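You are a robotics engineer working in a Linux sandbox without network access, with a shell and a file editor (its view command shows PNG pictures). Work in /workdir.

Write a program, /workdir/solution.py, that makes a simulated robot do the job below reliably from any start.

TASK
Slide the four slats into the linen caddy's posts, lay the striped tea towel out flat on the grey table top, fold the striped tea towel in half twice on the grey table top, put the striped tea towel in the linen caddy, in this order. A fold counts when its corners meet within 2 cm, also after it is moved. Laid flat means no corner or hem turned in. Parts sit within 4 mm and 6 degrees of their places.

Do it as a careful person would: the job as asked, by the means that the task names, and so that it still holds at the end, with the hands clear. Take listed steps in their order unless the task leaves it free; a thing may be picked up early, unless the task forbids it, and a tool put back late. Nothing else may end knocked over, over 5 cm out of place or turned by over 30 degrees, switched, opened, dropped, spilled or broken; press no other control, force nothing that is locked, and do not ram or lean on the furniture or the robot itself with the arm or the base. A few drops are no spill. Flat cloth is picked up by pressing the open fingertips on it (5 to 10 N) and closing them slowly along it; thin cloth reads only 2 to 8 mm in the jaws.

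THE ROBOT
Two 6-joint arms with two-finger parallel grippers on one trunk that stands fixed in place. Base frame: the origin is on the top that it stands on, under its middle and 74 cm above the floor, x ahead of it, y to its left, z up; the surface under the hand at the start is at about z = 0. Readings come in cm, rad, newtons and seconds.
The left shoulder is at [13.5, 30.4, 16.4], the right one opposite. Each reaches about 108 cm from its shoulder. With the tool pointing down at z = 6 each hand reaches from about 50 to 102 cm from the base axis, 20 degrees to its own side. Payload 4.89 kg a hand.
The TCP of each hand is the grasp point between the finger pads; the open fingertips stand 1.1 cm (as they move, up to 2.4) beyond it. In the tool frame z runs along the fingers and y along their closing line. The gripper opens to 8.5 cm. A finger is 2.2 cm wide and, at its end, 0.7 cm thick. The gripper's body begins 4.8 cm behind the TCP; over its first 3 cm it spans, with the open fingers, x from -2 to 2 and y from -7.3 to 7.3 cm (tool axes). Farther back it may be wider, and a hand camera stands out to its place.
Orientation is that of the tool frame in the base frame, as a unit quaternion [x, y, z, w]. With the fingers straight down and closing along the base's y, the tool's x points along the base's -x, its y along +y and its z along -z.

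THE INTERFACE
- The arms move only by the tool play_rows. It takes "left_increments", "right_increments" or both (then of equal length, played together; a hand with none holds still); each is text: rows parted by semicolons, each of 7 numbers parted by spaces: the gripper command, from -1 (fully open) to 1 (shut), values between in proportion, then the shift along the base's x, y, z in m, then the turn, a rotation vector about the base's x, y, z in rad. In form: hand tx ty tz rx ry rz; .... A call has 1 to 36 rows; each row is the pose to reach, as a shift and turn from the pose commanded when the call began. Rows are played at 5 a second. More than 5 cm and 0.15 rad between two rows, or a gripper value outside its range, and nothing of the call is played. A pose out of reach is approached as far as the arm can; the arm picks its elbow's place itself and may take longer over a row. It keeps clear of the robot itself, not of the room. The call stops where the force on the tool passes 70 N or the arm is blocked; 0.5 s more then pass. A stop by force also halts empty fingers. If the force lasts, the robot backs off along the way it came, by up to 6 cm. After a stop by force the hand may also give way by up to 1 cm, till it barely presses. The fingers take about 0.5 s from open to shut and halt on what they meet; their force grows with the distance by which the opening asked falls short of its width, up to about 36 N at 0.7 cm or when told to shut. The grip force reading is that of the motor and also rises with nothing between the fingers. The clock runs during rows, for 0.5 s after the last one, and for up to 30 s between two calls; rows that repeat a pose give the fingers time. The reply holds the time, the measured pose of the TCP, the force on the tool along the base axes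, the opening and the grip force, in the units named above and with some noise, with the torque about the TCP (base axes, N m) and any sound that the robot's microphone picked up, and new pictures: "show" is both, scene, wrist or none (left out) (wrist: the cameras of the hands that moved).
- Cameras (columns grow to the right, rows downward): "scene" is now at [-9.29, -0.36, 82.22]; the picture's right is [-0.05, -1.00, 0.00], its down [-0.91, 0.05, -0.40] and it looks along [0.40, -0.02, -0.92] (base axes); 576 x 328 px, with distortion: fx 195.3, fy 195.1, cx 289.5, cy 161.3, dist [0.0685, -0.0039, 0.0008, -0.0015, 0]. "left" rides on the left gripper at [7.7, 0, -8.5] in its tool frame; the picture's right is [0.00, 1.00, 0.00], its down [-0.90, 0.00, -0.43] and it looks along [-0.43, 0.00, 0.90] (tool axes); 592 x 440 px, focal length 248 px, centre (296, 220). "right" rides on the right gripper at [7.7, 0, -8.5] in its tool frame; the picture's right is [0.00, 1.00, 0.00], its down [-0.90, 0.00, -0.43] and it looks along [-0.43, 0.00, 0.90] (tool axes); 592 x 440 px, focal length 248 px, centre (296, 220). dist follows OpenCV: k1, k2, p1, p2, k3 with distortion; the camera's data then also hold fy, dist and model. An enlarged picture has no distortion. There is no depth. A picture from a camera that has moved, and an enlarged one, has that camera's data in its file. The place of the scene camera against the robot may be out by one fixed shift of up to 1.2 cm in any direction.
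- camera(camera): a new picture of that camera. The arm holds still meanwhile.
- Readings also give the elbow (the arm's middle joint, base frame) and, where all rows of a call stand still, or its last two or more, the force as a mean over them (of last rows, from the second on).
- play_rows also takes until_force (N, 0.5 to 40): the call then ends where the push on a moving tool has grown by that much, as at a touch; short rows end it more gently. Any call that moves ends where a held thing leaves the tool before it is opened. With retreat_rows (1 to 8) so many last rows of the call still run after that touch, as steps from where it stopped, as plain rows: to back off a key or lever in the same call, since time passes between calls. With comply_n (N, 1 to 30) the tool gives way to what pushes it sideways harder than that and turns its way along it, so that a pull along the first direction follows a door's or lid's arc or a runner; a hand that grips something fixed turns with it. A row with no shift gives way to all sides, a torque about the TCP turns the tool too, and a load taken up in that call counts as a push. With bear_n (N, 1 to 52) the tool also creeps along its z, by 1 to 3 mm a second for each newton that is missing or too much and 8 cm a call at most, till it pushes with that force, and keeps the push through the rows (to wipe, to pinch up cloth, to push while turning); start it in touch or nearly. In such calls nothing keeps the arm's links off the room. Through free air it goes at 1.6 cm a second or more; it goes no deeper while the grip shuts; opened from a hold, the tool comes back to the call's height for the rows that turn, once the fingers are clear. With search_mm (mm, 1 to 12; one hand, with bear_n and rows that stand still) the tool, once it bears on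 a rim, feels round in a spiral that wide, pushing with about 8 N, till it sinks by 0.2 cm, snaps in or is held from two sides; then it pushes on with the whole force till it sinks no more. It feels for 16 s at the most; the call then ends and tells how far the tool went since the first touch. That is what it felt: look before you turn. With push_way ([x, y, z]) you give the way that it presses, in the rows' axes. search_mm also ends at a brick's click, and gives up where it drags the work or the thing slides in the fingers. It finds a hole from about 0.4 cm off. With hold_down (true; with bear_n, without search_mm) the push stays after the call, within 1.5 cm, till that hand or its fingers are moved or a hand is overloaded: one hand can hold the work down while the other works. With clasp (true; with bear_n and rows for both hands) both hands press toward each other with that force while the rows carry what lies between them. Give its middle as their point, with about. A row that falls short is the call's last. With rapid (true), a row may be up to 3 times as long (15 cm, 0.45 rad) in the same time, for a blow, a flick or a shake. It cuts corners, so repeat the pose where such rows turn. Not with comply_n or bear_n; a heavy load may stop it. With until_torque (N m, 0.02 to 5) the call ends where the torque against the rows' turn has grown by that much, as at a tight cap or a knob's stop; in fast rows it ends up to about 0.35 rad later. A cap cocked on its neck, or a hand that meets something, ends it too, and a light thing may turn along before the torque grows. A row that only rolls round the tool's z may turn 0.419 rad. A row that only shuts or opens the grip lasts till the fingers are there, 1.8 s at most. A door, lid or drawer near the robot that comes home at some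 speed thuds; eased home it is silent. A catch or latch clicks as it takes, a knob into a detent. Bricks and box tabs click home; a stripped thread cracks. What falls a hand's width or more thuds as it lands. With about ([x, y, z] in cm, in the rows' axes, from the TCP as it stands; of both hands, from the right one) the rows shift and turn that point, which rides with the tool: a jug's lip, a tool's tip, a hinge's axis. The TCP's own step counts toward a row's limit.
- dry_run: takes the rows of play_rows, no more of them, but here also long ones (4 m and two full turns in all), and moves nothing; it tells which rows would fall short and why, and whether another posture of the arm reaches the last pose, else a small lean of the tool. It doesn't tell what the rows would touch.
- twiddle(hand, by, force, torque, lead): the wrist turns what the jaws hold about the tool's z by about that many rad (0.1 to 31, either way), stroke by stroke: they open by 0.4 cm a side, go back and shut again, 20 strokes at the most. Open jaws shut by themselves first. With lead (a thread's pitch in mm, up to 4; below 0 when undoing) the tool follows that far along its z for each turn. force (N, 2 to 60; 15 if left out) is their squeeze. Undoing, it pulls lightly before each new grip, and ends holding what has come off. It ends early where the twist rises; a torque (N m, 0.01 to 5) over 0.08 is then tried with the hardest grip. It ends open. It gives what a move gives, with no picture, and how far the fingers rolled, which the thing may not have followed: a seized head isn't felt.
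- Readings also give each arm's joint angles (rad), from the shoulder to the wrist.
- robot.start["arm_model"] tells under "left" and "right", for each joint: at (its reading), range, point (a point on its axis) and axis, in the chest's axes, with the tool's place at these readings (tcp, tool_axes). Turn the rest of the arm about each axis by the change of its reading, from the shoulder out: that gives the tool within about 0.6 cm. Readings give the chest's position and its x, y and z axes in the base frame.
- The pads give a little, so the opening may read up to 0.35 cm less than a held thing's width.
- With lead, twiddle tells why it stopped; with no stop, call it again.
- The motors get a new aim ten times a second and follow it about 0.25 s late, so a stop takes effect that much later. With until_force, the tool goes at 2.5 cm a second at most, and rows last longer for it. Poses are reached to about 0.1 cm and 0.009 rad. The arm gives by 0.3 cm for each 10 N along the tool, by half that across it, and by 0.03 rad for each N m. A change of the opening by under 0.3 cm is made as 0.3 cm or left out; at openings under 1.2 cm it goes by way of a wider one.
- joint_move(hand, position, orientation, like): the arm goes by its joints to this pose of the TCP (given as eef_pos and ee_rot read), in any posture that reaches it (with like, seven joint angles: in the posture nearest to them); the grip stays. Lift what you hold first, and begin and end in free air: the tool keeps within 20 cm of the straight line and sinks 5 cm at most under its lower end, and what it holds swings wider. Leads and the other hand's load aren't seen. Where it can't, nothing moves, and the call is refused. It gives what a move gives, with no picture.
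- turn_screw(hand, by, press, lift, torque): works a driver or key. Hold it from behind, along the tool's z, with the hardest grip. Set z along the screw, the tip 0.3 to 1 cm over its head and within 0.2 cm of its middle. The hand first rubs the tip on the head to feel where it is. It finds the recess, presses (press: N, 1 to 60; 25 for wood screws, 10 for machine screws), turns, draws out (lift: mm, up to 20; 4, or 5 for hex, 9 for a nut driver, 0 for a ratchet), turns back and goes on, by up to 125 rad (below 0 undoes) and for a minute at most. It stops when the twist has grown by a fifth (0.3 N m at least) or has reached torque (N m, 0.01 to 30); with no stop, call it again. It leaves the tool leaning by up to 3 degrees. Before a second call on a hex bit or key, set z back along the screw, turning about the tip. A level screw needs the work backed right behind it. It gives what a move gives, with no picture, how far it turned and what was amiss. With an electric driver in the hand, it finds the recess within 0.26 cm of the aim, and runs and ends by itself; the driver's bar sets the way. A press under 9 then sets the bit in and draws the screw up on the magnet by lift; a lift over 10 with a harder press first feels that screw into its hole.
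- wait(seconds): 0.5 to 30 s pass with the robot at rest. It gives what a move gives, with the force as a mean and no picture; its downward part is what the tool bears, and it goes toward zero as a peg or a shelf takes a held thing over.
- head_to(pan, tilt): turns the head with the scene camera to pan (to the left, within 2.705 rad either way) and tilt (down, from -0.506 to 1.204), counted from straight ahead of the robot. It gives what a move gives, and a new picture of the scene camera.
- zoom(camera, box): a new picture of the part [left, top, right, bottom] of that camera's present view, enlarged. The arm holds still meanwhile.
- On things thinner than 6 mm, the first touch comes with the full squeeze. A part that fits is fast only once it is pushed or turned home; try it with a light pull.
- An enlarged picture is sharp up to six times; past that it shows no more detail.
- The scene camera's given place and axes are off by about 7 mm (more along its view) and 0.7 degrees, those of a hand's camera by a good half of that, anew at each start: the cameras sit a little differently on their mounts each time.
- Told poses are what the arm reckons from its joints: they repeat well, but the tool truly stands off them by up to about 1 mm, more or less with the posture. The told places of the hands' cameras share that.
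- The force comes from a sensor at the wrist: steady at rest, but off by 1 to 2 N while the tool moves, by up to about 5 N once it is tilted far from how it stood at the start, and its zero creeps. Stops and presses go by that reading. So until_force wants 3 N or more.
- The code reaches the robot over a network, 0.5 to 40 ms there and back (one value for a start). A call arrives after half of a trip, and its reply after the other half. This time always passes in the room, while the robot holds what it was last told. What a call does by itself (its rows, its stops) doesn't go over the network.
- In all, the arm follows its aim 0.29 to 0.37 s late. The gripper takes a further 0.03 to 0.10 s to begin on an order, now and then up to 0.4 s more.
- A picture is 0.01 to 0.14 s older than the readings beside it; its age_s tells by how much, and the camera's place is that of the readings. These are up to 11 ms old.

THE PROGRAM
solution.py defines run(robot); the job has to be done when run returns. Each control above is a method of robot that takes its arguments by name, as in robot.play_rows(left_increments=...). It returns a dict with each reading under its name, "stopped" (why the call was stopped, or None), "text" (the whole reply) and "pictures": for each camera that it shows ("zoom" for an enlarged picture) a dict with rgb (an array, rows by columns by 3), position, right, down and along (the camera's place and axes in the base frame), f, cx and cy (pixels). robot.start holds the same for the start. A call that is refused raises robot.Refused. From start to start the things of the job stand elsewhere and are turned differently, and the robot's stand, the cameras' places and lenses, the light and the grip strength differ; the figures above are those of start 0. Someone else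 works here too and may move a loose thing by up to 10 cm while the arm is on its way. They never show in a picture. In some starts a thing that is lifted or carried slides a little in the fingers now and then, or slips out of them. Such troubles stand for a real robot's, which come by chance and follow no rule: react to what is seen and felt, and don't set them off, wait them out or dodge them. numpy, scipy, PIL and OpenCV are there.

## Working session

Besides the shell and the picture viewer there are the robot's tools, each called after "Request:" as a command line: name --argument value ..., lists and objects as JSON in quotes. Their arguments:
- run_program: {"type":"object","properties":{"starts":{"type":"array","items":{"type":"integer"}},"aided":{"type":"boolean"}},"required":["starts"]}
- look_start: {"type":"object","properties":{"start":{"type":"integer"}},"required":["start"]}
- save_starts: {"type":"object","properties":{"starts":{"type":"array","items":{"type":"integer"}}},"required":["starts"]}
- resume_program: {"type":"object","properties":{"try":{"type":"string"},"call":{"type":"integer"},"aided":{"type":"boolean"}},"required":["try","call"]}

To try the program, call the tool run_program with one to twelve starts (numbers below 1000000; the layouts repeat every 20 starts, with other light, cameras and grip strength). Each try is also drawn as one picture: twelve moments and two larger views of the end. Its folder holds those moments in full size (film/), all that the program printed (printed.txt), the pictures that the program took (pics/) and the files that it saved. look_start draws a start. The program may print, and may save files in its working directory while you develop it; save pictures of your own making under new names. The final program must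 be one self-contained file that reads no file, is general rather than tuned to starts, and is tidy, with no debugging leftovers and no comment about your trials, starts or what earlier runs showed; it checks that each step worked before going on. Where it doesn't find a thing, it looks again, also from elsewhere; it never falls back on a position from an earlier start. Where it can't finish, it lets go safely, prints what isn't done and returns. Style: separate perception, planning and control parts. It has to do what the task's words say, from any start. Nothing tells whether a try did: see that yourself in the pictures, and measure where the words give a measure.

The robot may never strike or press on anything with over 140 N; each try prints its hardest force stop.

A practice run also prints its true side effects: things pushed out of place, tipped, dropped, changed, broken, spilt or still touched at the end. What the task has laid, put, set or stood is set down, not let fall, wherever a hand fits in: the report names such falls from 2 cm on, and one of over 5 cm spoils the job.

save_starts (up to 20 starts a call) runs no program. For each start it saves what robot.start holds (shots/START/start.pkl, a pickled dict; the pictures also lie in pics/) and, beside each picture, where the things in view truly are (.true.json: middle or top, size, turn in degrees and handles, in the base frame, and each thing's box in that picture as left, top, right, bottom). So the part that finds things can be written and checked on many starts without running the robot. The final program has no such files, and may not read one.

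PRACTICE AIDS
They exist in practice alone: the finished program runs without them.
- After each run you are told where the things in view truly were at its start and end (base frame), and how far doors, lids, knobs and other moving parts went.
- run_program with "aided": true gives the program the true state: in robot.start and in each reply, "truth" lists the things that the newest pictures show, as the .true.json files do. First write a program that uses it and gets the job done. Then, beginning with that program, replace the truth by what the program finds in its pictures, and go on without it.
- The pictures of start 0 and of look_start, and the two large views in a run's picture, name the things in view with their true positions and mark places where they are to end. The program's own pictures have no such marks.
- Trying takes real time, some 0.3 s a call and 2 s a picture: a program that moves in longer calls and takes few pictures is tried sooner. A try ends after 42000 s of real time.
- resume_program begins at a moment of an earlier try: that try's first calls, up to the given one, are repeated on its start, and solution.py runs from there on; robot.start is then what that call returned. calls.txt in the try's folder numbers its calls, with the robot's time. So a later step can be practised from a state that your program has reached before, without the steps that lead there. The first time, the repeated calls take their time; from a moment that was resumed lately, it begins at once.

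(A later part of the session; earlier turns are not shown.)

```bash
cd /workdir; cat src/70_survey.py src/72_slats.py
```

```text
# ======================================================================================
# The job: keeping track of the caddy
# ======================================================================================

OUT_OF_SIGHT = {LEFT: hand_pose([58.0, 30.0, 36.0], 0.0), RIGHT: hand_pose([58.0, -12.0, 36.0], 0.0)}
OUT_OF_THE_WAY = {LEFT: hand_pose([48.0, 42.0, 30.0], 0.0), RIGHT: hand_pose([48.0, -42.0, 30.0], 0.0)}
WORK_AREA = block((45.0, -3.0), (30.0, 62.0), POST_TOP)


class CaddyWatch:
    """Knows where the caddy is, which of its sides are filled, and where the loose slats are."""

    def __init__(self, arms, cameras):
        self.arms, self.cameras = arms, cameras
        self.caddy = None
        self.filled = set()
        self.loose = []

    def seated(self, caddy=None):
        return [slots(caddy or self.caddy)[side] for side in sorted(self.filled)]

    def overview(self):
        self.arms.travel(OUT_OF_SIGHT)
        return self.cameras.look("scene", WORK_AREA)

    def view_from(self, hand, pose, points):
        self.arms.travel(OUT_OF_THE_WAY | {hand: pose})
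        self.arms.rest()
        return self.cameras.look(hand, points)

    def search(self):
        """Find the caddy roughly: from the head, or failing that from a hand."""
        caddy = spot_caddy(self.overview())
        for y in (10.0, 35.0, -15.0):
            caddy = caddy or spot_caddy(self.view_from(LEFT, viewpoint([45.0, y, 0.0], 0.0, 0.1, 46.0), WORK_AREA))
        if caddy is None:
            raise Setback("the caddy is not to be seen")
        self.caddy = self.turned_like_before(caddy)

    def turned_like_before(self, caddy):
        before = self.caddy.pose.yaw if self.caddy else 0.0
        return caddy.at(Pose(caddy.pose.place, spin(before + wrap(caddy.pose.yaw - before, np.pi))))

    def surroundings(self):
        return self.caddy.pose.outward(block((0.0, 0.0), CADDY_HALF + 2.5, POST_TOP))

    def sighting(self, view, freedom, held=()):
        """The caddy fitted to a picture, from where it was or else from where it is spotted."""
        for spot in (lambda _: self.caddy, spot_caddy):
            guess = spot(view)
            if guess is not None:
                guess = self.turned_like_before(guess)
                fit = fit_body([view], guess, freedom, [*self.seated(guess), *self.loose, *held])
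                if fit.agreement > 0.75:
                    return fit
        return None

    def calibrate(self, hand):
        """Look at the caddy from several sides to learn how this hand's camera is mounted."""
        sightings = []
        for yaw, aside in itertools.product((0.0, -np.pi / 2, -np.pi / 4), (15.0, -15.0)):
            yaw *= SIDE[hand]
            target = self.caddy.pose.place + at_height(aside * left_of(direction(yaw)), 3.0)
            if (len(sightings) < 4 and within_reach(hand, target + [4.0, -4.0 * SIDE[hand], 0.0])
                    and distance(target[:2], OUT_OF_THE_WAY[OTHER[hand]].place[:2]) > 17.0):
                view = self.view_from(hand, viewpoint(target, yaw, 0.1, 36.0), self.surroundings())
                fit = self.sighting(view, NEARLY_ON_TABLE)
                sightings += fit.matches if fit else []
        if len(sightings) >= 3:
            correction, caddy, error = calibrate(sightings, self.caddy)
            if error < 0.6:
                self.cameras.corrections[hand], self.caddy = correction, caddy
                return
        raise Setback(f"the {hand} camera's views of the caddy don't agree")

    def measure(self, hand=LEFT, aside=0.0):
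        """Look at the caddy from above and take its place from that."""
        for _ in range(2):
            pose = viewpoint(self.caddy.pose.place + [0.0, aside, 3.0], 0.0, 0.1, 38.0)
            view = self.view_from(hand, pose, self.surroundings())
            fit = self.sighting(view, ON_TABLE)
            if fit:
                self.caddy = fit.body
                return view
            self.search()
        raise Setback("the caddy can't be made out clearly")

    def check_slats(self):
        """Measure the caddy and forget every slat that isn't where it should be."""
        view = self.measure(aside=5.0)
        for side in sorted(self.filled):
            slot = slots(self.caddy)[side]
            others = [self.caddy, *self.loose, *(slots(self.caddy)[other] for other in self.filled - {side})]
            fit = fit_body([view], slot, ON_TABLE / 20, others, 5)
            if fit.agreement < 0.5 or not sits_in(fit.body, slot):
                self.filled.remove(side)
        if self.loose:
            view = self.cameras.look(LEFT, np.concatenate([slat.corners() for slat in self.loose]))
            fits = [fit_body([view], slat, ON_TABLE / 10, self.beside(slat), 5) for slat in self.loose]
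            self.loose = [slat for slat, fit in zip(self.loose, fits) if fit.agreement > 0.5]

    def beside(self, slat):
        return [self.caddy, *self.seated(), *(other for other in self.loose if other is not slat)]

    def missing(self):
        """The lengths of the slats that aren't accounted for."""
        return set(Counter(map(slat_length, slots(self.caddy))) - Counter(map(slat_length, self.seated() + self.loose)))

    def inspect(self, place, yaw):
        """Look for slats round a place, from above it and from both sides of this direction."""
        middle, yaw = at_height(place, 2.0), easier_yaw(LEFT, place, yaw)
        poses = [viewpoint(middle + at_height(aside * left_of(direction(yaw))), yaw, 0.1, 37.0)
                 for aside in np.linspace(-18.0, 18.0, 13)]
        poses = [pose for pose in poses if within_reach(LEFT, pose.place)]
        if len(poses) < 5:
            return
        above = min(poses[2:-2], key=lambda pose: distance(pose.place, middle))
        views = [self.view_from(LEFT, pose, block(place, (18.0, 18.0), POST_TOP))
                 for pose in (poses[0], above, poses[-1])]
        for slat in find_slats(views, middle, self.caddy, self.seated() + self.loose, self.missing()):
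            sides = {side for side, slot in enumerate(slots(self.caddy)) if sits_in(slat, slot)}
            self.filled |= sides
            self.loose += [] if sides else [slat]

    def take_stock(self, last_seen=None):
        """Account for all four slats, looking first where one was last seen and then everywhere."""
        self.check_slats()
        if self.missing() and last_seen is not None:
            self.inspect(last_seen.place, last_seen.yaw)
        if self.missing():
            known = [*self.seated(), *self.loose]
            patches = spot_green(self.overview())
            patches.sort(key=lambda patch: any(slat.gap([at_height(patch[0], 3.0)]) < 3.0 for slat in known))
            for place, yaw in patches:
                if self.missing():
                    self.inspect(place, yaw)


# ======================================================================================
# The job: the slats
# ======================================================================================

class SlatFitter:
    """Slides the slats into the posts with the left hand."""

    def __init__(self, arms, cameras, watch):
        self.arms, self.cameras, self.watch = arms, cameras, watch
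        self.last_seen = None

    def fit_all(self):
        watch = self.watch
        for _ in range(16):
            watch.take_stock(self.last_seen)
            empty = {side: slot for side, slot in enumerate(slots(watch.caddy)) if side not in watch.filled}
            if not empty:
                return
            choices = [(slat, slat_grasp(slat, watch.beside(slat)), side) for slat in watch.loose
                       for side, slot in empty.items() if slat_length(slot) == slat_length(slat)]
            if not choices:
                raise Setback("a slat is not to be found")
            slat, grasp, side = min(choices, key=lambda choice: distance(choice[0].pose.place, watch.caddy.pose.place))
            try:
                self.advance(slat, grasp, side)
            except Setback as setback:
                print(f"Trying a slat again: {setback}")
                self.let_go()
        raise Setback("a slat won't go into its posts")

    def advance(self, slat, grasp, side):
        """Bring a slat one step nearer: free it, lay it flat, stand it up or slide it in."""
        grasp = self.approach(slat, grasp)
        held = grasp.pose.inward(self.last_seen.place)
        if grasp.room < 0.0 and not grasp.by_faces:
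            self.draw_clear(slat, grasp)
            return
        self.pick(slat, grasp)
        if grasp.by_faces:
            self.slide_in(slat, held, side)
        elif grasp.lean > 1.25 and self.arms.opening(LEFT) > SLAT_HEIGHT - 0.4:
            self.stand_up(held)
        else:
            self.set_on_floor(LEFT, held)

    def approach(self, slat, grasp):
        """Stop over the slat and make sure that it is still there."""
        others = self.watch.beside(slat)
        self.watch.loose = [other for other in self.watch.loose if other is not slat]
        self.last_seen = slat.pose
        self.arms.travel({LEFT: grasp.pose.shifted(12.0 * UP)}, width=grasp.width)
        fit = fit_body([self.cameras.look(LEFT, slat.corners())], slat, ON_TABLE / 10, others, 6)
        if fit.agreement < 0.35:
            raise Setback("the slat has been moved")
        if grasp.lean > 0.1:
            return grasp
        self.last_seen = fit.body.pose
        return slat_grasp(fit.body, others)

    def pick(self, slat, grasp):
        arms = self.arms
        arms.move({LEFT: grasp.pose.nudged([0.0, 0.0, -4.5, 0.0, 0.0, 0.0])})
        if arms.push(LEFT, grasp.pose.place - arms.aims[LEFT].place, 5.0, step=0.5):
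            if distance(arms.pose(LEFT).place, grasp.pose.place) > (1.5 if grasp.by_faces else 0.4):
                raise Setback("the fingers don't get round the slat")
            arms.shift([LEFT], 0.25 * UP)
        arms.grip([LEFT], 0.0)
        self.check_hold(LEFT)
        self.carry(LEFT, arms.aims[LEFT].shifted((CARRY_HEIGHT - slat.corners()[:, 2].min()) * UP))

    def holds(self, hand):
        return self.arms.widths[hand] == 0.0 and self.arms.opening(hand) > SLAT_THICKNESS / 2

    def check_hold(self, hand):
        if not self.holds(hand):
            raise Setback("the slat is not in the fingers")

    def carry(self, hand, *poses):
        try:
            self.arms.move(*({hand: pose} for pose in poses), step=3.0)
        finally:
            self.last_seen = self.arms.pose(hand)
        self.check_hold(hand)

    def slide_in(self, slat, held, side):
        arms, watch = self.arms, self.watch
        home = holding_pose(LEFT, held, slots(watch.caddy)[side].pose, arms.aims[LEFT].yaw + np.pi)
        inward = unit(at_height(watch.caddy.pose.place - slots(watch.caddy)[side].pose.place))
        self.carry(LEFT, home.shifted(3.0 * inward + (CARRY_HEIGHT - CADDY_FLOOR) * UP))
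        in_hand = slat.at(arms.pose(LEFT) * Pose(held, FINGERS_DOWN))
        view = self.cameras.look(LEFT, watch.surroundings())
        fit = fit_body([view], watch.caddy, ON_TABLE / 10, [in_hand, *watch.seated()], 5)
        if fit.agreement < 0.3 or distance(fit.body.pose.place, watch.caddy.pose.place) > 0.25:
            watch.measure()
            home = holding_pose(LEFT, held, slots(watch.caddy)[side].pose, home.yaw + np.pi)
        self.carry(LEFT, home.shifted((CARRY_HEIGHT - CADDY_FLOOR) * UP))
        self.find_grooves(home)
        arms.push(LEFT, (home.place[2] - 0.6 - arms.aims[LEFT].place[2]) * UP, 10.0, step=0.4)
        self.release(LEFT)
        watch.filled.add(side)

    def find_grooves(self, home):
        """Lower the slat gently, a little to one side or the other until it enters both posts."""
        arms = self.arms
        rim = home.shifted((POST_TOP - CADDY_FLOOR) * UP)
        arms.push(LEFT, (rim.place[2] + 0.35 - arms.aims[LEFT].place[2]) * UP, 4.0)
        for along, across, turn in GROOVE_SEARCH:
            self.check_hold(LEFT)
            height = max(arms.aims[LEFT].place[2] + 0.15, rim.place[2] + 0.4)
            goal = raised(rim.nudged([along, across, 0.0, 0.0, 0.0, turn]), height)
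            arms.move({LEFT: goal})
            arms.trim(LEFT, goal)
            if not arms.push(LEFT, (rim.place[2] - 1.2 - height) * UP, 3.5, step=0.2):
                return
            arms.shift([LEFT], 0.2 * UP)
        raise Setback("the slat doesn't enter the grooves")

    def release(self, hand):
        self.arms.grip([hand], min(self.arms.opening(hand) + SLAT_OPENING - SLAT_THICKNESS, FULL_OPENING))
        self.arms.move({hand: raised(self.arms.aims[hand], CLEAR_HEIGHT)}, step=3.0)

    def set_on_floor(self, hand, held):
        """Set a slat down slantwise in the middle of the caddy, where there is room all round it."""
        spot = self.watch.caddy.pose * Pose((CARRY_HEIGHT + SLAT_HEIGHT / 2) * UP, spin(0.55))
        self.carry(hand, holding_pose(hand, held, spot, self.arms.aims[hand].yaw + np.pi))
        self.arms.push(hand, -(CARRY_HEIGHT + SLAT_HEIGHT / 2) * UP, 4.0, step=0.4)
        self.release(hand)

    def stand_up(self, held):
        """Pass a slat that is held flat to the right hand, which stands it on its edge."""
        arms = self.arms
        place = at_height(self.watch.caddy.pose.place, CARRY_HEIGHT + SLAT_HEIGHT / 2)
        giver, taker = handover_poses(place, held)
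        self.carry(LEFT, giver)
        taken, taker = taker.inward(place), arms.pose(LEFT) * giver.inverse() * taker
        arms.move({RIGHT: taker.nudged([0.0, 0.0, -7.0, 0.0, 0.0, 0.0])}, width=SLAT_OPENING + 1.0)
        arms.push(RIGHT, taker.place - arms.aims[RIGHT].place, 5.0, step=0.5)
        arms.grip([RIGHT], 0.0)
        self.check_hold(RIGHT)
        arms.grip([LEFT], SLAT_HEIGHT + 1.5)
        arms.move({LEFT: arms.aims[LEFT].nudged([0.0, 0.0, -8.0, 0.0, 0.0, 0.0])}, {LEFT: OUT_OF_THE_WAY[LEFT]})
        self.set_on_floor(RIGHT, taken)

    def draw_clear(self, slat, grasp):
        """Slide a lying slat away from its neighbours with the fingertips."""
        arms, others = self.arms, self.watch.beside(slat)
        ways = [side * at_height(left_of(direction(slat.pose.yaw))) for side in (-1, 1)]
        way = max(ways, key=lambda each: min(thing.gap([at_height(slat.pose.place + 4 * each, 4.0)]) for thing in others))
        arms.move({LEFT: Pose(slat.pose.place + (FINGERTIP + 3.0) * UP, grasp.pose.turn)}, width=0.5)
        arms.push(LEFT, -4.0 * UP, 4.0)
        arms.shift([LEFT], -0.1 * UP)
        arms.push(LEFT, 3.0 * way, 8.0)
        self.release(LEFT)

    def let_go(self):
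        """After a setback: empty hands draw back, and a slat that is still held is set down."""
        arms = self.arms
        holder = next((hand for hand in HANDS if self.holds(hand)), None)
        for hand in set(HANDS) - {holder}:
            if arms.aims[hand].place[2] < 2 * CLEAR_HEIGHT:
                arms.grip([hand], max(arms.widths[hand], SLAT_OPENING))
                arms.move({hand: arms.aims[hand].nudged([0.0, 0.0, -8.0, 0.0, 0.0, 0.0])})
            if holder:
                arms.travel({hand: OUT_OF_THE_WAY[hand]})
        if holder:
            try:
                self.set_on_floor(holder, np.array([0.0, 0.0, SLAT_HEIGHT / 2 - SLAT_BITE]))
            except Setback:
                self.release(holder)
```

```bash
cd /workdir; cat src/54_towel_plans.py src/74_towel.py
```

```text
# ======================================================================================
# Planning: the towel
# ======================================================================================

PINCH_OPENING = 3.6
PINCH_DEPTH = 1.2
PINCH_ASIDE = 1.3
PINCH_RADIUS = 31.0
CREASE_OPENING = 4.6
CREASE_ASIDE = 2.2
HANDS_APART = 17.0
CADDY_BERTH = 4.0


def tip_pose(place, height, yaw):
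    """Fingers down, with their tips so high over this place."""
    return hand_pose(at_height(place, height + FINGERTIP), yaw)


def hand_yaw(pose):
    return wrap(pose.yaw + np.pi)


@dataclass(frozen=True)
class Rail:
    """A stance of both hands: side by side round a point at their tips' height, with their cameras outside."""
    x: float
    y: float
    z: float
    span: float
    turn: float = 0.0

    @staticmethod
    def of(poses):
        left, right = (poses[hand].place - FINGERTIP * UP for hand in HANDS)
        return Rail(*(left + right) / 2, distance(left, right), wrap(heading(left - right) - np.pi / 2))

    def poses(self):
        half = self.span / 2 * left_of(direction(self.turn))
        return {hand: tip_pose((self.x, self.y) + SIDE[hand] * half, self.z, self.turn - SIDE[hand] * np.pi / 2)
                for hand in HANDS}


@dataclass(frozen=True)
class Hold:
    """A stance of the right hand: the place of its tips, and how far the fingers point left instead of down."""
    x: float
    y: float
    z: float
    tilt: float = 0.0
    yaw: float = 0.0

    @staticmethod
    def of(poses):
        yaw, _, tilt = (poses[RIGHT].turn * FINGERS_DOWN.inv()).as_euler("ZYX")
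        return Hold(*poses[RIGHT].outward(FINGERTIP * UP), tilt, yaw)

    def poses(self):
        turn = Rotation.from_euler("ZX", [self.yaw, self.tilt]) * FINGERS_DOWN
        return {RIGHT: Pose((self.x, self.y, self.z) - turn.apply(FINGERTIP * UP), turn)}


def stance_paths(stances, step):
    """Paths from stance to stance, going at most so many cm in a row."""
    def between(first, last, parts):
        return [type(first)(*(1 - part) * np.array(astuple(first)) + part * np.array(astuple(last))).poses()
                for part in parts]

    stages = []
    for first, last in zip(stances, stances[1:]):
        rough = between(first, last, np.linspace(0.0, 1.0, 7))
        stride = max(max(distance(a[hand].place, b[hand].place), 32 * (a[hand].turn * b[hand].turn.inv()).magnitude())
                     for a, b in zip(rough, rough[1:]) for hand in a)
        stages += between(first, last, eased(6 * stride / step))
    return {hand: [stage[hand] for stage in stages] for hand in stages[0]}


def corner_pinch(hand, corner, deeper=0.0):
    """A true corner is taken by its hem; any other is squeezed from both sides."""
    if corner.is_true:
        across = left_of(corner.hem) * np.sign(left_of(corner.hem) @ corner.edge)
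        place, yaw = corner.place + PINCH_ASIDE * corner.hem + PINCH_DEPTH * across, heading(corner.hem)
    else:
        place, yaw = corner.place + 2.0 * corner.inward, heading(corner.inward)
    twist = wrist_angle(hand, place, yaw)
    yaw += np.clip(twist, 0.1 - WRIST_RANGE, WRIST_RANGE - 0.1) - twist
    return tip_pose(place + deeper * corner.inward, 0.0, yaw)


def can_pinch(hand, corner, room):
    pose = corner_pinch(hand, corner)
    fingers = pose.outward(finger_skin(CREASE_OPENING))
    return (PINCH_RADIUS - 1.0 < distance(pose.place[:2], ARM_BASE[hand]) < REACH[1]
            and pose.place[0] < room.far - 0.5 and pose.place[1] > room.right + 0.5
            and min(wall.gap(fingers) for wall in [room.caddy, *slots(room.caddy)]) > 0.2)


def leads_to(corner, place):
    """Whether this is a true corner whose hem may well end at that place."""
    way = place[:2] - corner.place
    return corner.is_true and corner.hem @ unit(way) > 0.8 and -8.0 < np.linalg.norm(way) - TOWEL_LONG < 1.5


def hem_ends(towel, room):
    """The two ends of a hem that lies open, one for each hand; clear corners and the nearer hem are best."""
    pairs = [{LEFT: left, RIGHT: right} for left, right in itertools.permutations(towel.corners, 2)
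             if left.place[1] > right.place[1] and (leads_to(left, right.place) or leads_to(right, left.place))
             and towel.hem_shows(left.place, right.place)
             and can_pinch(LEFT, left, room) and can_pinch(RIGHT, right, room)]
    return max(pairs, default=None,
               key=lambda pair: (pair[LEFT].is_true and pair[RIGHT].is_true, -pair[LEFT].place[0]))


def first_hold(towel, room):
    """The hand and the corner by which a crumpled towel is taken up."""
    choices = [(hand, corner) for hand in HANDS for corner in towel.corners if can_pinch(hand, corner, room)]
    return max(choices, key=lambda choice: (choice[0] == RIGHT, choice[1].score + choice[1].freedom), default=None)


def second_hold(towel, room, hand, held):
    """The corner for the free hand: the other end of the held hem, or else the farthest one."""
    choices = [corner for corner in towel.corners
               if SIDE[hand] * (corner.place[1] - held[1]) > HANDS_APART and can_pinch(hand, corner, room)]
    return max(choices, default=None,
               key=lambda corner: (leads_to(corner, held), distance(corner.place, held[:2]) + 8.0 * corner.is_true))


def hanging_rail(room, span, height):
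    """Where the towel hangs free beyond the table's far edge, as far as the left arm reaches."""
    rail = Rail(room.far + 3.0, room.left - CADDY_BERTH - max(span + 2 * PINCH_ASIDE, TOWEL_LONG) / 2, height, span)
    while reach_to_spare(LEFT, rail.poses()[LEFT].place) < 0.0 and rail.x > room.far - 10.0:
        rail = replace(rail, x=rail.x - 0.5)
    return rail


def spreading_rail(room, span):
    """Where the held hem is laid, so that the towel lies on the table and the right hand can pinch it again."""
    rail = replace(hanging_rail(room, span, 0.5), x=room.far - TOWEL_SHORT + (4.0 if span > TOWEL_LONG else -0.5))
    while (distance(rail.poses()[RIGHT].place[:2], ARM_BASE[RIGHT]) < PINCH_RADIUS + 0.5
           and rail.y - span / 2 > room.right + 5.0):
        rail = replace(rail, y=rail.y - 0.5)
    return rail


def crease_rail(towel):
    """The pinches on the line that halves the flat towel lengthwise."""
    corners = towel.oblong()
    left, right = towel.halfway(*corners[[NEAR_LEFT, FAR_LEFT]]), towel.halfway(*corners[[NEAR_RIGHT, FAR_RIGHT]])
    return Rail(*(left + right) / 2, 0.0, distance(left, right) - 2 * CREASE_ASIDE, heading(left - right) - np.pi / 2)


# ======================================================================================
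# The job: the towel
# ======================================================================================

TUNE = dict(aside=6.0, overhang=2.4, level=1.3, stow_z=3.0)


class ClothHands:
    """The ways in which the hands take hold of cloth, move it and let it go."""

    def __init__(self, arms):
        self.arms = arms

    def holds(self, hand):
        return self.arms.widths[hand] == 0.0 and self.arms.opening(hand) > 0.06

    def check(self, hands):
        if not all(map(self.holds, hands)):
            raise Setback("the towel is not in the fingers")

    def touch(self, hand):
        free = self.arms.force(hand)[2]
        for _ in range(3):
            self.arms.push(hand, -3.0 * UP, 4.0)
            if self.arms.force(hand)[2] > free + 0.9:
                return

    def pinch(self, poses, width=PINCH_OPENING):
        """Press the open fingertips on the cloth and close them along it; tells whether they hold it."""
        arms = self.arms
        arms.travel({hand: pose.shifted(1.5 * UP) for hand, pose in poses.items()}, width=width)
        for hand in poses:
            self.touch(hand)
        widths = np.r_[np.arange(width, 2.6, -0.45), 2.1, 1.4, 0.0]
        rises = [tip_reach(each) - tip_reach(width) - 0.2 + 0.02 * (k % 2) for k, each in enumerate(widths)]
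        arms.follow({hand: [arms.aims[hand].shifted(rise * UP) for rise in rises] for hand in poses},
                    {hand: widths for hand in poses})
        arms.shift(poses, 2.0 * UP)
        return all(map(self.holds, poses))

    def carry(self, *stances, step=2.5):
        self.arms.lead(*stances, step=step)
        self.check(stances[0].poses())

    def pull(self):
        """The force with which the towel draws the two hands together."""
        return (self.arms.force(RIGHT)[1] - self.arms.force(LEFT)[1]) / 2

    def tighten(self, step):
        """Draw the hands apart until the cloth between them is taut; returns their span."""
        self.arms.rest()
        slack, rail = self.pull(), Rail.of(self.arms.aims)
        while rail.span < 51.0 and self.pull() < slack + 1.3:
            rail = replace(rail, span=rail.span + step)
            self.carry(rail)
        return rail.span

    def shake(self, hands):
        swings = 4.8 * np.sin(np.arange(1, 13) * np.pi / 2)
        self.arms.follow({hand: [self.arms.aims[hand].shifted([swing, 0.0, 0.0]) for swing in swings] for hand in hands})
        self.arms.rest(1.5)
        self.check(hands)

    def stroke_off(self, width, length):
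        """Open both hands, and stroke the cloth that was in them flat toward the robot."""
        self.arms.grip(HANDS, width)
        low = {hand: self.arms.aims[hand].shifted([-length, 0.0, 0.2]) for hand in HANDS}
        self.arms.move(low, {hand: pose.shifted(3.0 * UP) for hand, pose in low.items()}, step=1.5)


class TowelFolder:
    """Spreads the towel, folds it twice and lays it in the caddy."""

    def __init__(self, arms, cameras, watch):
        self.arms, self.cameras, self.watch = arms, cameras, watch
        self.hands = ClothHands(arms)
        self.room = None

    def overview(self, hand, y):
        """A picture of the free part of the table; the other hand stays put if it holds the towel."""
        idle = {other: OUT_OF_THE_WAY[other] for other in HANDS if not self.hands.holds(other)}
        self.arms.travel(idle | {hand: viewpoint([43.0, y, 0.0], 0.0, 0.15, 54.0)}, width=FULL_OPENING)
        self.arms.rest()
        return self.cameras.look(hand, block((47.0, self.watch.caddy.pose.place[1] - 46.0), (28.0, 42.0), 0.0))

    def look(self, hand=RIGHT):
        view = self.overview(hand, self.watch.caddy.pose.place[1] - (41.0 if hand == RIGHT else 21.0))
        self.room = self.room or find_room(view, self.watch.caddy)
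        towel = Towel.seen_in(view, self.room)
        if towel is None:
            raise Setback("the towel is not to be seen")
        return towel

    def spread(self):
        for _ in range(10):
            towel = self.look()
            if towel.lies_flat():
                return towel
            try:
                ends = hem_ends(towel, self.room)
                if not ends or not self.hands.pinch({hand: corner_pinch(hand, ends[hand]) for hand in HANDS}):
                    self.take_up(towel)
                self.lay_out()
            except Setback as setback:
                print(f"Spreading the towel again: {setback}")
                self.let_go()
        raise Setback("the towel doesn't lie flat")

    def take_corner(self, hand, corner):
        if not (self.hands.pinch({hand: corner_pinch(hand, corner)})
                or self.hands.pinch({hand: corner_pinch(hand, corner, 1.2)}, CREASE_OPENING)):
            raise Setback("the fingers don't get hold of the towel")

    def take_up(self, towel):
        """Draw the towel out by one corner, so that the other hand finds a second one."""
        holder = next(filter(self.hands.holds, HANDS), None)
        if holder is None:
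            choice = first_hold(towel, self.room)
            if choice is None:
                raise Setback("the towel is out of reach")
            holder = choice[0]
            self.arms.travel(OUT_OF_THE_WAY)
            self.take_corner(*choice)
        self.trail(holder)
        corner = second_hold(self.look(OTHER[holder]), self.room, OTHER[holder], self.arms.aims[holder].place)
        if corner is None:
            raise Setback("no second corner is within reach")
        self.take_corner(OTHER[holder], corner)

    def trail(self, hand):
        """Let the towel hang from one hand and draw it out along the table."""
        arms, room = self.arms, self.room
        start, end = np.array([44.0, room.left - 6.0]), np.array([44.0, max(room.right + 4.0, room.left - 60.0)])
        while not within_reach(hand, end):
            end[1] += 1.0
        arms.travel({OTHER[hand]: OUT_OF_THE_WAY[OTHER[hand]]})
        arms.move({hand: raised(arms.aims[hand], 22.0)}, {hand: tip_pose(start, 55.0, np.pi / 2)})
        self.hands.shake([hand])
        arms.move({hand: tip_pose(end, 0.6, np.pi / 2)}, step=3.5)

    def lay_out(self):
        """Stretch the towel between the hands and draw it over the far edge onto the table."""
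        arms, hands = self.arms, self.hands
        aloft = replace(hanging_rail(self.room, Rail.of(arms.aims).span - 1.0, 36.0), x=48.0)
        arms.move({hand: raised(arms.aims[hand], 18.0) for hand in HANDS}, aloft.poses(), step=3.5)
        span = hands.tighten(0.8)
        hands.carry(replace(aloft, span=span - 0.8))
        hands.shake(HANDS)
        beyond = hanging_rail(self.room, span - 0.4, 31.0)
        hands.carry(beyond, step=3.0)
        arms.rest()
        hands.carry(replace(beyond, x=beyond.x - 2.0, z=18.0), spreading_rail(self.room, beyond.span))
        hands.stroke_off(PINCH_OPENING, 4.0)

    def fold_lengthwise(self, towel):
        """Lift the towel by its middle line and lay it down with its right end over the table's right edge."""
        arms, hands, room = self.arms, self.hands, self.room
        crease = crease_rail(towel)
        hands.pinch(crease.poses(), CREASE_OPENING)
        hands.check(HANDS)
        hands.carry(replace(crease, z=18.0, span=crease.span - 0.4))
        beyond = hanging_rail(room, hands.tighten(0.4), 18.0)
        hands.carry(beyond)
        arms.rest()
        laid = Rail(room.far - 25.0, room.right - TUNE['overhang'] + TOWEL_LONG / 2 + 0.2, 0.6, beyond.span)
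        hands.carry(replace(beyond, x=beyond.x - 2.0, z=6.0), replace(beyond, x=room.far - 10.0, z=2.0),
                    replace(laid, x=laid.x + 5.0, z=1.0), laid, step=2.0)
        hands.stroke_off(3.0, 5.0)
        return self.look()

    def corner_at_edge(self, x):
        """The corners that hang over the table's right edge at about this x, as the right hand sees them."""
        self.arms.rest()
        view = self.cameras.look(RIGHT, block((x - 6.0, self.room.right + 2.0), (13.0, 10.0), 0.0))
        return overhanging_corner(view, self.room, x)

    def take_overhang(self, x):
        """Take the overhanging end by its faces; returns how deep it is in the jaws."""
        arms, edge = self.arms, self.room.right
        arms.travel({RIGHT: viewpoint([x - 5.0, edge - 5.0, 0.0], 0.0, 0.0, 32.0)}, width=4.5)
        corner = self.corner_at_edge(x)
        hold = Hold(corner[0] - TUNE['aside'], edge - 0.1, 0.3, TUNE['level'])
        arms.lead(replace(hold, y=edge - 6.0, z=4.0), replace(hold, y=edge - 5.0, z=-0.3), step=3.5)
        arms.lead(hold, step=1.5)
        arms.grip([RIGHT], 0.0)
        self.hands.check([RIGHT])
        return hold, hold.y - corner[1]

    def fold_across(self, strip):
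        """Draw the strip in so that its other end overhangs, and turn the held end over onto that."""
        arms, hands, edge = self.arms, self.hands, self.room.right
        hold, depth = self.take_overhang(strip.oblong()[FAR_RIGHT][0])
        x, drawn = hold.x, edge + TOWEL_LONG - depth - TUNE['overhang'] - 0.8
        hands.carry(Hold(x, edge + 4.0, 12.0, 0.6), Hold(x, edge + 10.0, 44.0), Hold(x, edge - 3.0, 45.0), step=3.0)
        arms.rest()
        hands.carry(Hold(x, edge - 1.0, 30.0), Hold(x, edge + 18.0, 16.0, -0.7), Hold(x, drawn, 4.0, -0.8))
        hands.carry(Hold(x, edge + 21.0, 17.0, 0.1), Hold(x, edge + 9.0, 14.0, 0.4), step=2.0)
        corner = self.corner_at_edge(x + TUNE['aside'])
        laid = Hold(corner[0] - TUNE['aside'], corner[1] + depth, 1.8, TUNE['level'])
        hands.carry(replace(laid, y=laid.y + 2.0, z=5.0, tilt=1.0), laid, step=2.0)
        arms.grip([RIGHT], 1.6)
        arms.lead(replace(laid, y=corner[1] - 2.0, z=2.2), step=1.0)
        return corner

    def stow(self, corner):
        """Carry the folded towel by its open end and draw it over the caddy's far wall onto its floor."""
        arms, hands, edge = self.arms, self.hands, self.room.right
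        hold, _ = self.take_overhang(corner[0])
        hands.carry(Hold(hold.x, edge + 4.0, 10.0, 0.6), Hold(hold.x, edge + 14.0, 29.0))
        caddy = self.watch.caddy.pose
        yaw = wrap(caddy.yaw, np.pi)

        def over(along, height, tilt=0.0):
            place = caddy.place + spin(yaw).apply([along, TUNE['aside'] - TOWEL_SHORT / 4, height])
            return Hold(*place, tilt, yaw - np.pi / 2)

        hands.carry(over(17.0, 29.0), step=3.0)
        hands.carry(over(16.0, 16.0), over(3.0, 8.0, 0.5), over(-5.0, 5.0, 0.3), over(-9.2, TUNE['stow_z']), step=1.8)
        arms.grip([RIGHT], 1.6)
        arms.shift([RIGHT], 8.0 * UP, step=1.5)

    def let_go(self):
        """After a setback: lay down what is still held, and open both hands."""
        arms, holds = self.arms, self.hands.holds
        for hand in sorted(HANDS, key=holds):
            if holds(hand) and not holds(OTHER[hand]) and arms.aims[hand].place[2] > FINGERTIP + 3.0:
                self.trail(hand)
            arms.grip([hand], PINCH_OPENING)
            arms.travel({hand: OUT_OF_THE_WAY[hand]})
```

```bash
cd /workdir; cat src/40_cloth.py; cat dev/common.py dev/x5.py dev/harness.py dev/lp.sh dev/lg.sh build.sh
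```

```text
# ======================================================================================
# Perception: the table and the towel
# ======================================================================================

TOWEL_MAP = Grid((16.0, -84.0), (82.0, 30.0), 0.15)
OUTLINE_STEP = 0.25
CLOTH_TOP = 0.25
NEAR_LEFT, FAR_LEFT, FAR_RIGHT, NEAR_RIGHT = range(4)


@dataclass(frozen=True)
class Room:
    """The free part of the table: its far edge, its right edge and the caddy on its left."""
    far: float
    right: float
    caddy: Body

    @property
    def left(self):
        return float(self.caddy.corners()[:, 1].min())


def find_room(view, caddy):
    """Follow the table forward and to the right from under the camera until its grey ends."""
    rgb, seen = view.from_above(TOWEL_MAP, 0.0)
    off_table = ~seen | (tones_against_table(rgb, seen)[..., WARMTH] > 0.2)
    row, column = TOWEL_MAP.cells(view.camera.place).astype(int)
    band = int(18.0 / TOWEL_MAP.cell)
    shares = off_table[row:, column - band:column + band].mean(axis=1), off_table[row - band:row + band, column::-1].mean(axis=0)
    far, right = (np.argmax(np.r_[share, 1.0] > 0.5) * TOWEL_MAP.cell for share in shares)
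    return Room(view.camera.place[0] + far, view.camera.place[1] - right, caddy)


def disc(radius):
    size = 2 * int(round(radius / TOWEL_MAP.cell)) + 1
    return cv2.getStructuringElement(cv2.MORPH_ELLIPSE, (size, size))


def grown(mask, radius):
    change = cv2.dilate if radius > 0 else cv2.erode
    return change(mask.astype(np.uint8), disc(abs(radius))).astype(bool)


def parts_touching(mask, seeds):
    labels = ndimage.label(mask)[0]
    return mask & np.isin(labels, labels[seeds])


def hidden_by(points, view, z):
    """The cells at this height that lie behind the hull of these points."""
    eye = view.camera.place
    shadow = eye + (points - eye) * (eye[2] - z) / (eye[2] - points[:, 2:])
    cells = cv2.convexHull(np.round(TOWEL_MAP.cells(shadow)[:, ::-1]).astype(np.int32))
    return cv2.fillConvexPoly(np.zeros(TOWEL_MAP.shape, np.uint8), cells, 1).astype(bool)


def towel_cells(rgb, clear):
    """The cells of the towel and of its stripes. Shadows and sheen are soft, the towel's edge is sharp."""
    tone = tones_against_table(rgb, clear)
    stripes = clear & (tone[..., WARMTH] > 0.45) & (tone[..., LIGHTNESS] > -0.9)
    if stripes.sum() * TOWEL_MAP.cell ** 2 < 1.0:
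        return None
    red = np.log(cv2.GaussianBlur(rgb[..., 0], (0, 0), 0.8) + 12.0)
    white = np.percentile(red[grown(stripes, 1.0) & clear], 80)
    grey = np.median(np.r_[red[clear & (red < white - 0.25)], white - 0.25])
    slope = np.hypot(*np.gradient(red)) / TOWEL_MAP.cell
    plain = grown(clear & (slope < 0.2) & (red < (grey + white) / 2), -0.45) & ~grown(stripes, 2.0)
    markers = np.zeros(TOWEL_MAP.shape, np.int32)
    markers[parts_touching(plain, grown(~clear, 1.0))] = 1
    markers[stripes | (clear & (red > white - 0.15 * (white - grey)))] = 2
    levels = np.where(clear, np.clip(120 * (red - white) + 230, 30, 255), 0).astype(np.uint8)
    basin = clear & (cv2.watershed(np.dstack([levels] * 3), markers) != 1)
    nearest = ndimage.distance_transform_edt(grown(basin | ~clear, 0.45), return_distances=False, return_indices=True)
    cells = grown(grown(basin & (red > red[tuple(nearest)] + 0.15) | stripes, 0.3), -0.3)
    return ndimage.binary_fill_holes(cells), stripes


@dataclass(frozen=True)
class Corner:
    """A point of the outline, with the ways from it along the hem and along the short edge.

    The score tells how well the stripes and the angle there suit a true corner of the towel, the
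    freedom how much bare table lies beside its two edges.
    """
    place: np.ndarray
    hem: np.ndarray
    edge: np.ndarray
    score: float
    freedom: float

    @property
    def is_true(self):
        return self.score > 0.7

    @property
    def inward(self):
        return unit(self.hem + self.edge)


class Towel:
    """The towel as it lies: its cells on the map, its outline and the corners of that."""

    def __init__(self, cells, stripes):
        self.cells, self.stripes = cells, stripes
        self.area = cells.sum() * TOWEL_MAP.cell ** 2
        contour = max(cv2.findContours(cells.astype(np.uint8), cv2.RETR_EXTERNAL, cv2.CHAIN_APPROX_NONE)[0], key=len)
        points = ndimage.gaussian_filter1d(TOWEL_MAP.places(contour[:, 0, ::-1]), 1.0, axis=0, mode="wrap")
        run = np.r_[0.0, np.cumsum(np.linalg.norm(np.diff(points, axis=0), axis=1))]
        self.outline = np.column_stack([np.interp(np.arange(0, run[-1], OUTLINE_STEP), run, part) for part in points.T])
        self.middle = self.outline.mean(axis=0)
        self.corners = [self.corner_at(index) for index in self.bends()]

    @staticmethod
    def seen_in(view, room):
        """The towel on the free part of the table, if it is there."""
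        rgb, seen = view.from_above(TOWEL_MAP, CLOTH_TOP)
        x, y, _ = np.moveaxis(TOWEL_MAP.points(0.0), -1, 0)
        free = (x < room.far) & (y > room.right) & ~hidden_by(room.caddy.corners(), view, CLOTH_TOP)
        found = towel_cells(rgb, ndimage.binary_erosion(seen & free & (y < room.caddy.pose.place[1]), disc(0.45)))
        if found is None:
            return None
        cells, stripes = found
        labels, count = ndimage.label(cells)
        largest = np.argmax(ndimage.sum_labels(grown(stripes, 4.0), labels, range(1, count + 1))) + 1
        return Towel(labels == largest, stripes) if (labels == largest).sum() * TOWEL_MAP.cell ** 2 > 20.0 else None

    def bends(self):
        """Where the outline turns sharply outward."""
        span = int(2.0 / OUTLINE_STEP)
        before = unit(self.outline - np.roll(self.outline, span, axis=0))
        after = unit(np.roll(self.outline, -span, axis=0) - self.outline)
        turn = np.arctan2(before[:, 0] * after[:, 1] - before[:, 1] * after[:, 0], (before * after).sum(axis=1))
        turn *= np.sign(turn.sum())
        return np.flatnonzero((turn > 0.55) & (turn == ndimage.maximum_filter1d(turn, 2 * span + 1, mode="wrap")))

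    def corner_at(self, index):
        place = self.outline[index]
        steps = np.arange(int(0.5 / OUTLINE_STEP), int(3.5 / OUTLINE_STEP))
        arms = [self.outline.take(index + side * steps, axis=0, mode="wrap") for side in (-1, 1)]
        ways = [unit(arm[len(arm) // 2:].mean(axis=0) - arm[:len(arm) // 2].mean(axis=0)) for arm in arms]
        crookedness = sum(np.std(arm @ left_of(way)) for arm, way in zip(arms, ways))
        shape = np.clip(1.1 - (ways[0] @ ways[1]) ** 2 - crookedness, 0.0, 1.1)
        beside = [place + run * way - other for way, other in (ways, ways[::-1]) for run in np.arange(0.0, 8.0, 0.25)]
        freedom = 1.0 - TOWEL_MAP.sample(self.cells, beside).mean()
        return max((Corner(place, hem, edge, shape * self.stripe_match(place, hem, edge), freedom)
                    for hem, edge in (ways, ways[::-1])), key=lambda corner: corner.score)

    def stripe_match(self, place, hem, edge):
        """The share of lines across the hem on which a white band is followed by the wide stripe."""
        depths = np.arange(0.4, 4.6, 0.15)
        lines = place + np.arange(0.7, 4.0, 0.5)[:, None, None] * hem + depths[:, None] * edge
        orange = TOWEL_MAP.sample(self.stripes, lines) > 0.5
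        first = depths[orange.argmax(axis=1)]
        return float(np.mean((1.3 < first) & (first < 3.2) & (orange.sum(axis=1) >= 5)))

    def hem_shows(self, start, end):
        """Whether a stripe lies open beside most of this line."""
        across = np.arange(-4.5, 4.5, 0.3)[:, None] * left_of(unit(end - start))
        lines = np.linspace(start, end, 24)[3:-3, None] + across
        return (TOWEL_MAP.sample(self.stripes, lines) > 0.5).any(axis=1).mean() > 0.8

    def halfway(self, start, end):
        """The point halfway along the outline between two of its corners."""
        first, last = (np.argmin(np.linalg.norm(self.outline - corner, axis=1)) for corner in (start, end))
        return self.outline[int(round(first + wrap(last - first, len(self.outline)) / 2)) % len(self.outline)]

    def oblong(self):
        """The outline's outermost points: near left, far left, far right and near right."""
        angle = wrap(np.radians(cv2.minAreaRect(self.outline.astype(np.float32))[2]), np.pi / 2)
        diagonals = [direction(angle + 3 * np.pi / 4 - k * np.pi / 2) for k in range(4)]
        return np.array([self.outline[np.argmax(self.outline @ way)] + 0.15 * way for way in diagonals])

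    def size(self):
        """The lengths of the oblong's left, far, right and near side."""
        corners = self.oblong()
        return np.linalg.norm(np.roll(corners, -1, axis=0) - corners, axis=1)

    def unevenness(self):
        """How far the outline strays from the oblong's sides."""
        corners = self.oblong().astype(np.float32)
        return max(abs(cv2.pointPolygonTest(corners, tuple(point), True)) for point in self.outline)

    def lies_flat(self):
        true_corners = [corner.place for corner in self.corners if corner.is_true]
        return (all(any(distance(place, corner) < 1.0 for place in true_corners) for corner in self.oblong())
                and np.abs(self.size() - [TOWEL_SHORT, TOWEL_LONG] * 2).max() < 1.3
                and self.area > 0.96 * TOWEL_LONG * TOWEL_SHORT and self.unevenness() < 1.9)
SHOW_TOWEL = True
N = int(os.path.basename(os.getcwd())[:3])
trace(None, 'find_room', 'hem_ends', 'first_hold', 'second_hold', 'overhanging_corner'); trace(ClothHands, 'tighten', 'pinch')
def describe(t, tag):
    log('TOWEL', tag, 'area %.2f' % (t.area / TOWEL_LONG / TOWEL_SHORT), 'size', t.size(), 'uneven %.1f' % t.unevenness(), 'oblong', t.oblong().round(1).tolist(), [(c.place.round(1).tolist(), round(float(c.score), 2)) for c in t.corners if c.score > 0.3]); return t
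_look = TowelFolder.look
TowelFolder.look = lambda self, *a: describe(_look(self, *a), '')
def true_corners(robot):
    return np.array([t['own_corners'] for t in robot.truth if 'own_corners' in t][0])
def true_edge_corner(view, room, x):
    c = true_corners(SPY[0]); c = c[(c[:, 1] < room.right + 2) & (c[:, 2] < 4)]
    if not len(c): raise Setback('no corner at the edge')
    c[:, 1] = room.right - np.sign(room.right - c[:, 1]) * np.hypot(room.right - c[:, 1], 1.1 * np.minimum(c[:, 2] - 0.1, 0))
    log('TEST edge', c.mean(axis=0)); return c.mean(axis=0)[:2]
SPY = []
def run(robot):
    try: go(robot)
    except Setback as e: print('FAILED', e)
def begin(robot):
    robot = prepared(robot); SPY.append(robot); arms = Arms(robot); cams = Cameras(robot, arms); watch = CaddyWatch(arms, cams)
    return arms, cams, watch, TowelFolder(arms, cams, watch)
def stage(name): log('STAGE', name, SPY[0].n)
SHOW_TOWEL = True
N = int(os.path.basename(os.getcwd())[:3])
trace(None, 'find_room', 'hem_ends', 'first_hold', 'second_hold', 'overhanging_corner'); trace(ClothHands, 'tighten', 'pinch')
def describe(t, tag):
    log('TOWEL', tag, 'area %.2f' % (t.area / TOWEL_LONG / TOWEL_SHORT), 'size', t.size(), 'uneven %.1f' % t.unevenness(), 'oblong', t.oblong().round(1).tolist(), [(c.place.round(1).tolist(), round(float(c.score), 2)) for c in t.corners if c.score > 0.3]); return t
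_look = TowelFolder.look
TowelFolder.look = lambda self, *a: describe(_look(self, *a), '')
def true_corners(robot):
    return np.array([t['own_corners'] for t in robot.truth if 'own_corners' in t][0])
def true_edge_corner(view, room, x):
    c = true_corners(SPY[0]); c = c[(c[:, 1] < room.right + 2) & (c[:, 2] < 4)]
    if not len(c): raise Setback('no corner at the edge')
    c[:, 1] = room.right - np.sign(room.right - c[:, 1]) * np.hypot(room.right - c[:, 1], 1.1 * np.minimum(c[:, 2] - 0.1, 0))
    log('TEST edge', c.mean(axis=0)); return c.mean(axis=0)[:2]
SPY = []
def run(robot):
    try: go(robot)
    except Setback as e: print('FAILED', e)
def begin(robot):
    robot = prepared(robot); SPY.append(robot); arms = Arms(robot); cams = Cameras(robot, arms); watch = CaddyWatch(arms, cams)
    return arms, cams, watch, TowelFolder(arms, cams, watch)
def stage(name): log('STAGE', name, SPY[0].n)
overhanging_corner = true_edge_corner
def go(robot):
    arms, cams, watch, f = begin(robot)
    TUNE['aside'] = [5.0, 6.0, 7.0][seed() % 3]; log(TUNE)
    arms.grip(HANDS, 2.2)
    watch.search(); watch.calibrate(LEFT); watch.calibrate(RIGHT)
    for h in HANDS: log('CORR', h, *cams.corrections[h])
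    SlatFitter(arms, cams, watch).fit_all(); log('CADDY', *watch.caddy.pose.place, watch.caddy.pose.yaw); stage('slats')
    t = f.spread(); stage('flat')
    t = f.fold_lengthwise(t); stage('fold1')
    c = f.fold_across(t); f.look(); stage('fold2')
    f.stow(c); watch.view_from(RIGHT, viewpoint(watch.caddy.pose.place, 0.0, 0.1, 42.0), watch.surroundings()); stage('stowed')
    watch.check_slats(); print('filled', watch.filled)


# ---------------- development harness ----------------
import pickle, time, sys, traceback, os
np.set_printoptions(precision=2, suppress=True, linewidth=200)
_LOG = open('log.txt', 'w', buffering=1)
def log(*a): print(*a, file=_LOG)
class Spy:
    def __init__(s, robot):
        s._r = robot; s.start = robot.start; s.Refused = robot.Refused; s.n = 0; s.last = robot.start; s.truth = robot.start.get('truth')
    def __getattr__(s, name):
        f = getattr(s._r, name)
        def call(**kw):
            who = '/'.join(fr.name for fr in traceback.extract_stack()[:-1] if fr.filename == traceback.extract_stack()[-1].filename and fr.name not in ('run', 'follow', 'traced', '<listcomp>', '<dictcomp>', '<genexpr>', '<lambda>'))[-48:]
            try: r = f(**kw)
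            except Exception as e:
                log('REFUSED', who, name, repr(e)[:300]); raise
            s.n += 1
            if 'clock' in r:
                s.last = r
                hs = [h for h in HANDS if h + '_increments' in kw] or (HANDS if name != 'dry_run' else [])
                log('#%d t=%.1f %s' % (s.n, r['clock'], who), *['| %s %s y%.1f F%s T%s op%s' % (h[0], r[h + '_eef_pos'], np.degrees(wrap(Pose(0, Rotation.from_quat(r[h + '_ee_rot'])).yaw + np.pi)), r[h + '_wrist_force'], r[h + '_wrist_torque'], r[h + '_opening']) for h in hs], ('STOP ' + r['stopped'][:90]) if r['stopped'] else '')
                extra = [l for l in r['text'].split('\n') if not l.startswith(('clock', 'left_', 'right_', 'chest', 'head', 'stopped', 'left joints', 'right joints'))]
                if extra: log('  NOTE', *extra)
            for cam, pic in (r.get('pictures') or {}).items():
                s.truth = r.get('truth')
                pickle.dump(dict(pic=pic, cam=kw.get('camera'), who=who, truth=s.truth, last={k: v for k, v in s.last.items() if k not in ('pictures', 'text', 'truth')}), open('snap_%03d.pkl' % s.n, 'wb'))
                log('#%d PIC %s %s' % (s.n, kw.get('camera'), who), *[(t['own_corners'], t['lies_open'], t['top_z']) for t in s.truth or [] if 'own_corners' in t and SHOW_TOWEL])
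            return r
        return call
SHOW_TOWEL = False
def brief(x):
    if isinstance(x, Pose): return 'P(%s y%.2f)' % (x.place.round(2), np.degrees(x.yaw))
    if isinstance(x, Body): return 'B' + brief(x.pose) + str(np.degrees(x.pose.turn.as_euler('ZYX'))[1:].round(1))
    if isinstance(x, Fit): return 'Fit(%s a=%.2f n=%d)' % (brief(x.body), x.agreement, sum(m.expected for m in x.matches))
    if isinstance(x, dict): return '{' + ', '.join('%s: %s' % (k, brief(v)) for k, v in x.items()) + '}'
    if isinstance(x, (list, tuple)): return '[' + ', '.join(brief(v) for v in x[:8]) + ']'
    if isinstance(x, np.ndarray): return str(x.round(2).tolist()) if x.size <= 16 else 'arr%s' % (x.shape,)
    if isinstance(x, (float, np.floating)): return '%.3f' % x
    if x is None or isinstance(x, (str, int, bool, np.bool_)): return str(x)
    if hasattr(x, '__dataclass_fields__') and not isinstance(x, (View, EdgeMatches, Grid)): return type(x).__name__ + '(' + ', '.join(brief(getattr(x, k)) for k in x.__dataclass_fields__) + ')'
    return type(x).__name__
def trace(owner, *names):
    for name in names:
        f = globals().get(name) if owner is None else getattr(owner, name, None)
        if f is None: continue
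        def make(f, name):
            def traced(*a, **k):
                t = time.process_time()
                try: r = f(*a, **k)
                except Setback as e:
                    log('  !', name, 'SETBACK', e); raise
                log('  >', name, brief(r)[:600], '(%.1fs)' % (time.process_time() - t)); return r
            return traced
        if owner is None: globals()[name] = make(f, name)
        else: setattr(owner, name, make(f, name))
def prepared(robot):
    spy = Spy(robot)
    if set(spy.start.get('pictures') or {}) != {'scene', 'left', 'right'} or 'left_eef_pos' not in spy.start:
        st = dict(spy.wait(seconds=0.5)); st['pictures'] = {c: spy.camera(camera=c)['pictures'][c] for c in ('left', 'right', 'scene')}; st['truth'] = spy.truth; spy.start = st
    return spy
def seed():
    import re
    return int(re.findall(r'start(\d+)', os.getcwd())[-1])
#!/bin/bash
# compact: truth at pictures, targets, towel
grep -h "PIC\|TARGETS\|TOWEL\|STAGE\|NOTE\|TEST\|/grip\|beak/shift\|SETBACK" /workdir/runs/$1/log.txt | grep -v "prepared\|stops so far" | sed 's/PIC [a-z]* go//; s/\/look//g; s/ T\[[^]]*\]//g; s/ F\[[^]]*\]//g; s/array//g; s/t=[0-9.]* go//' | uniq -f2 | cut -c1-${2:-170}
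#!/bin/bash
# lg.sh run from to
awk -v a=$2 -v b=$3 '/^#/{n=substr($1,2)+0} n>=a&&n<=b' /workdir/runs/$1/log.txt | grep -v "peek" | sed 's/ T\[[^]]*\]//g; s/stopped in row//; s/the force on the tool changed.*//' | cut -c1-${4:-210}
#!/bin/bash
# usage: build.sh [experiment]   (no argument: the final program)
cd /workdir
if [ -z "$1" ]; then cat src/*.py > solution.py; else cat src/*.py dev/harness.py dev/$1.py > solution.py; fi
python3 -m py_compile solution.py && wc -l solution.py
```

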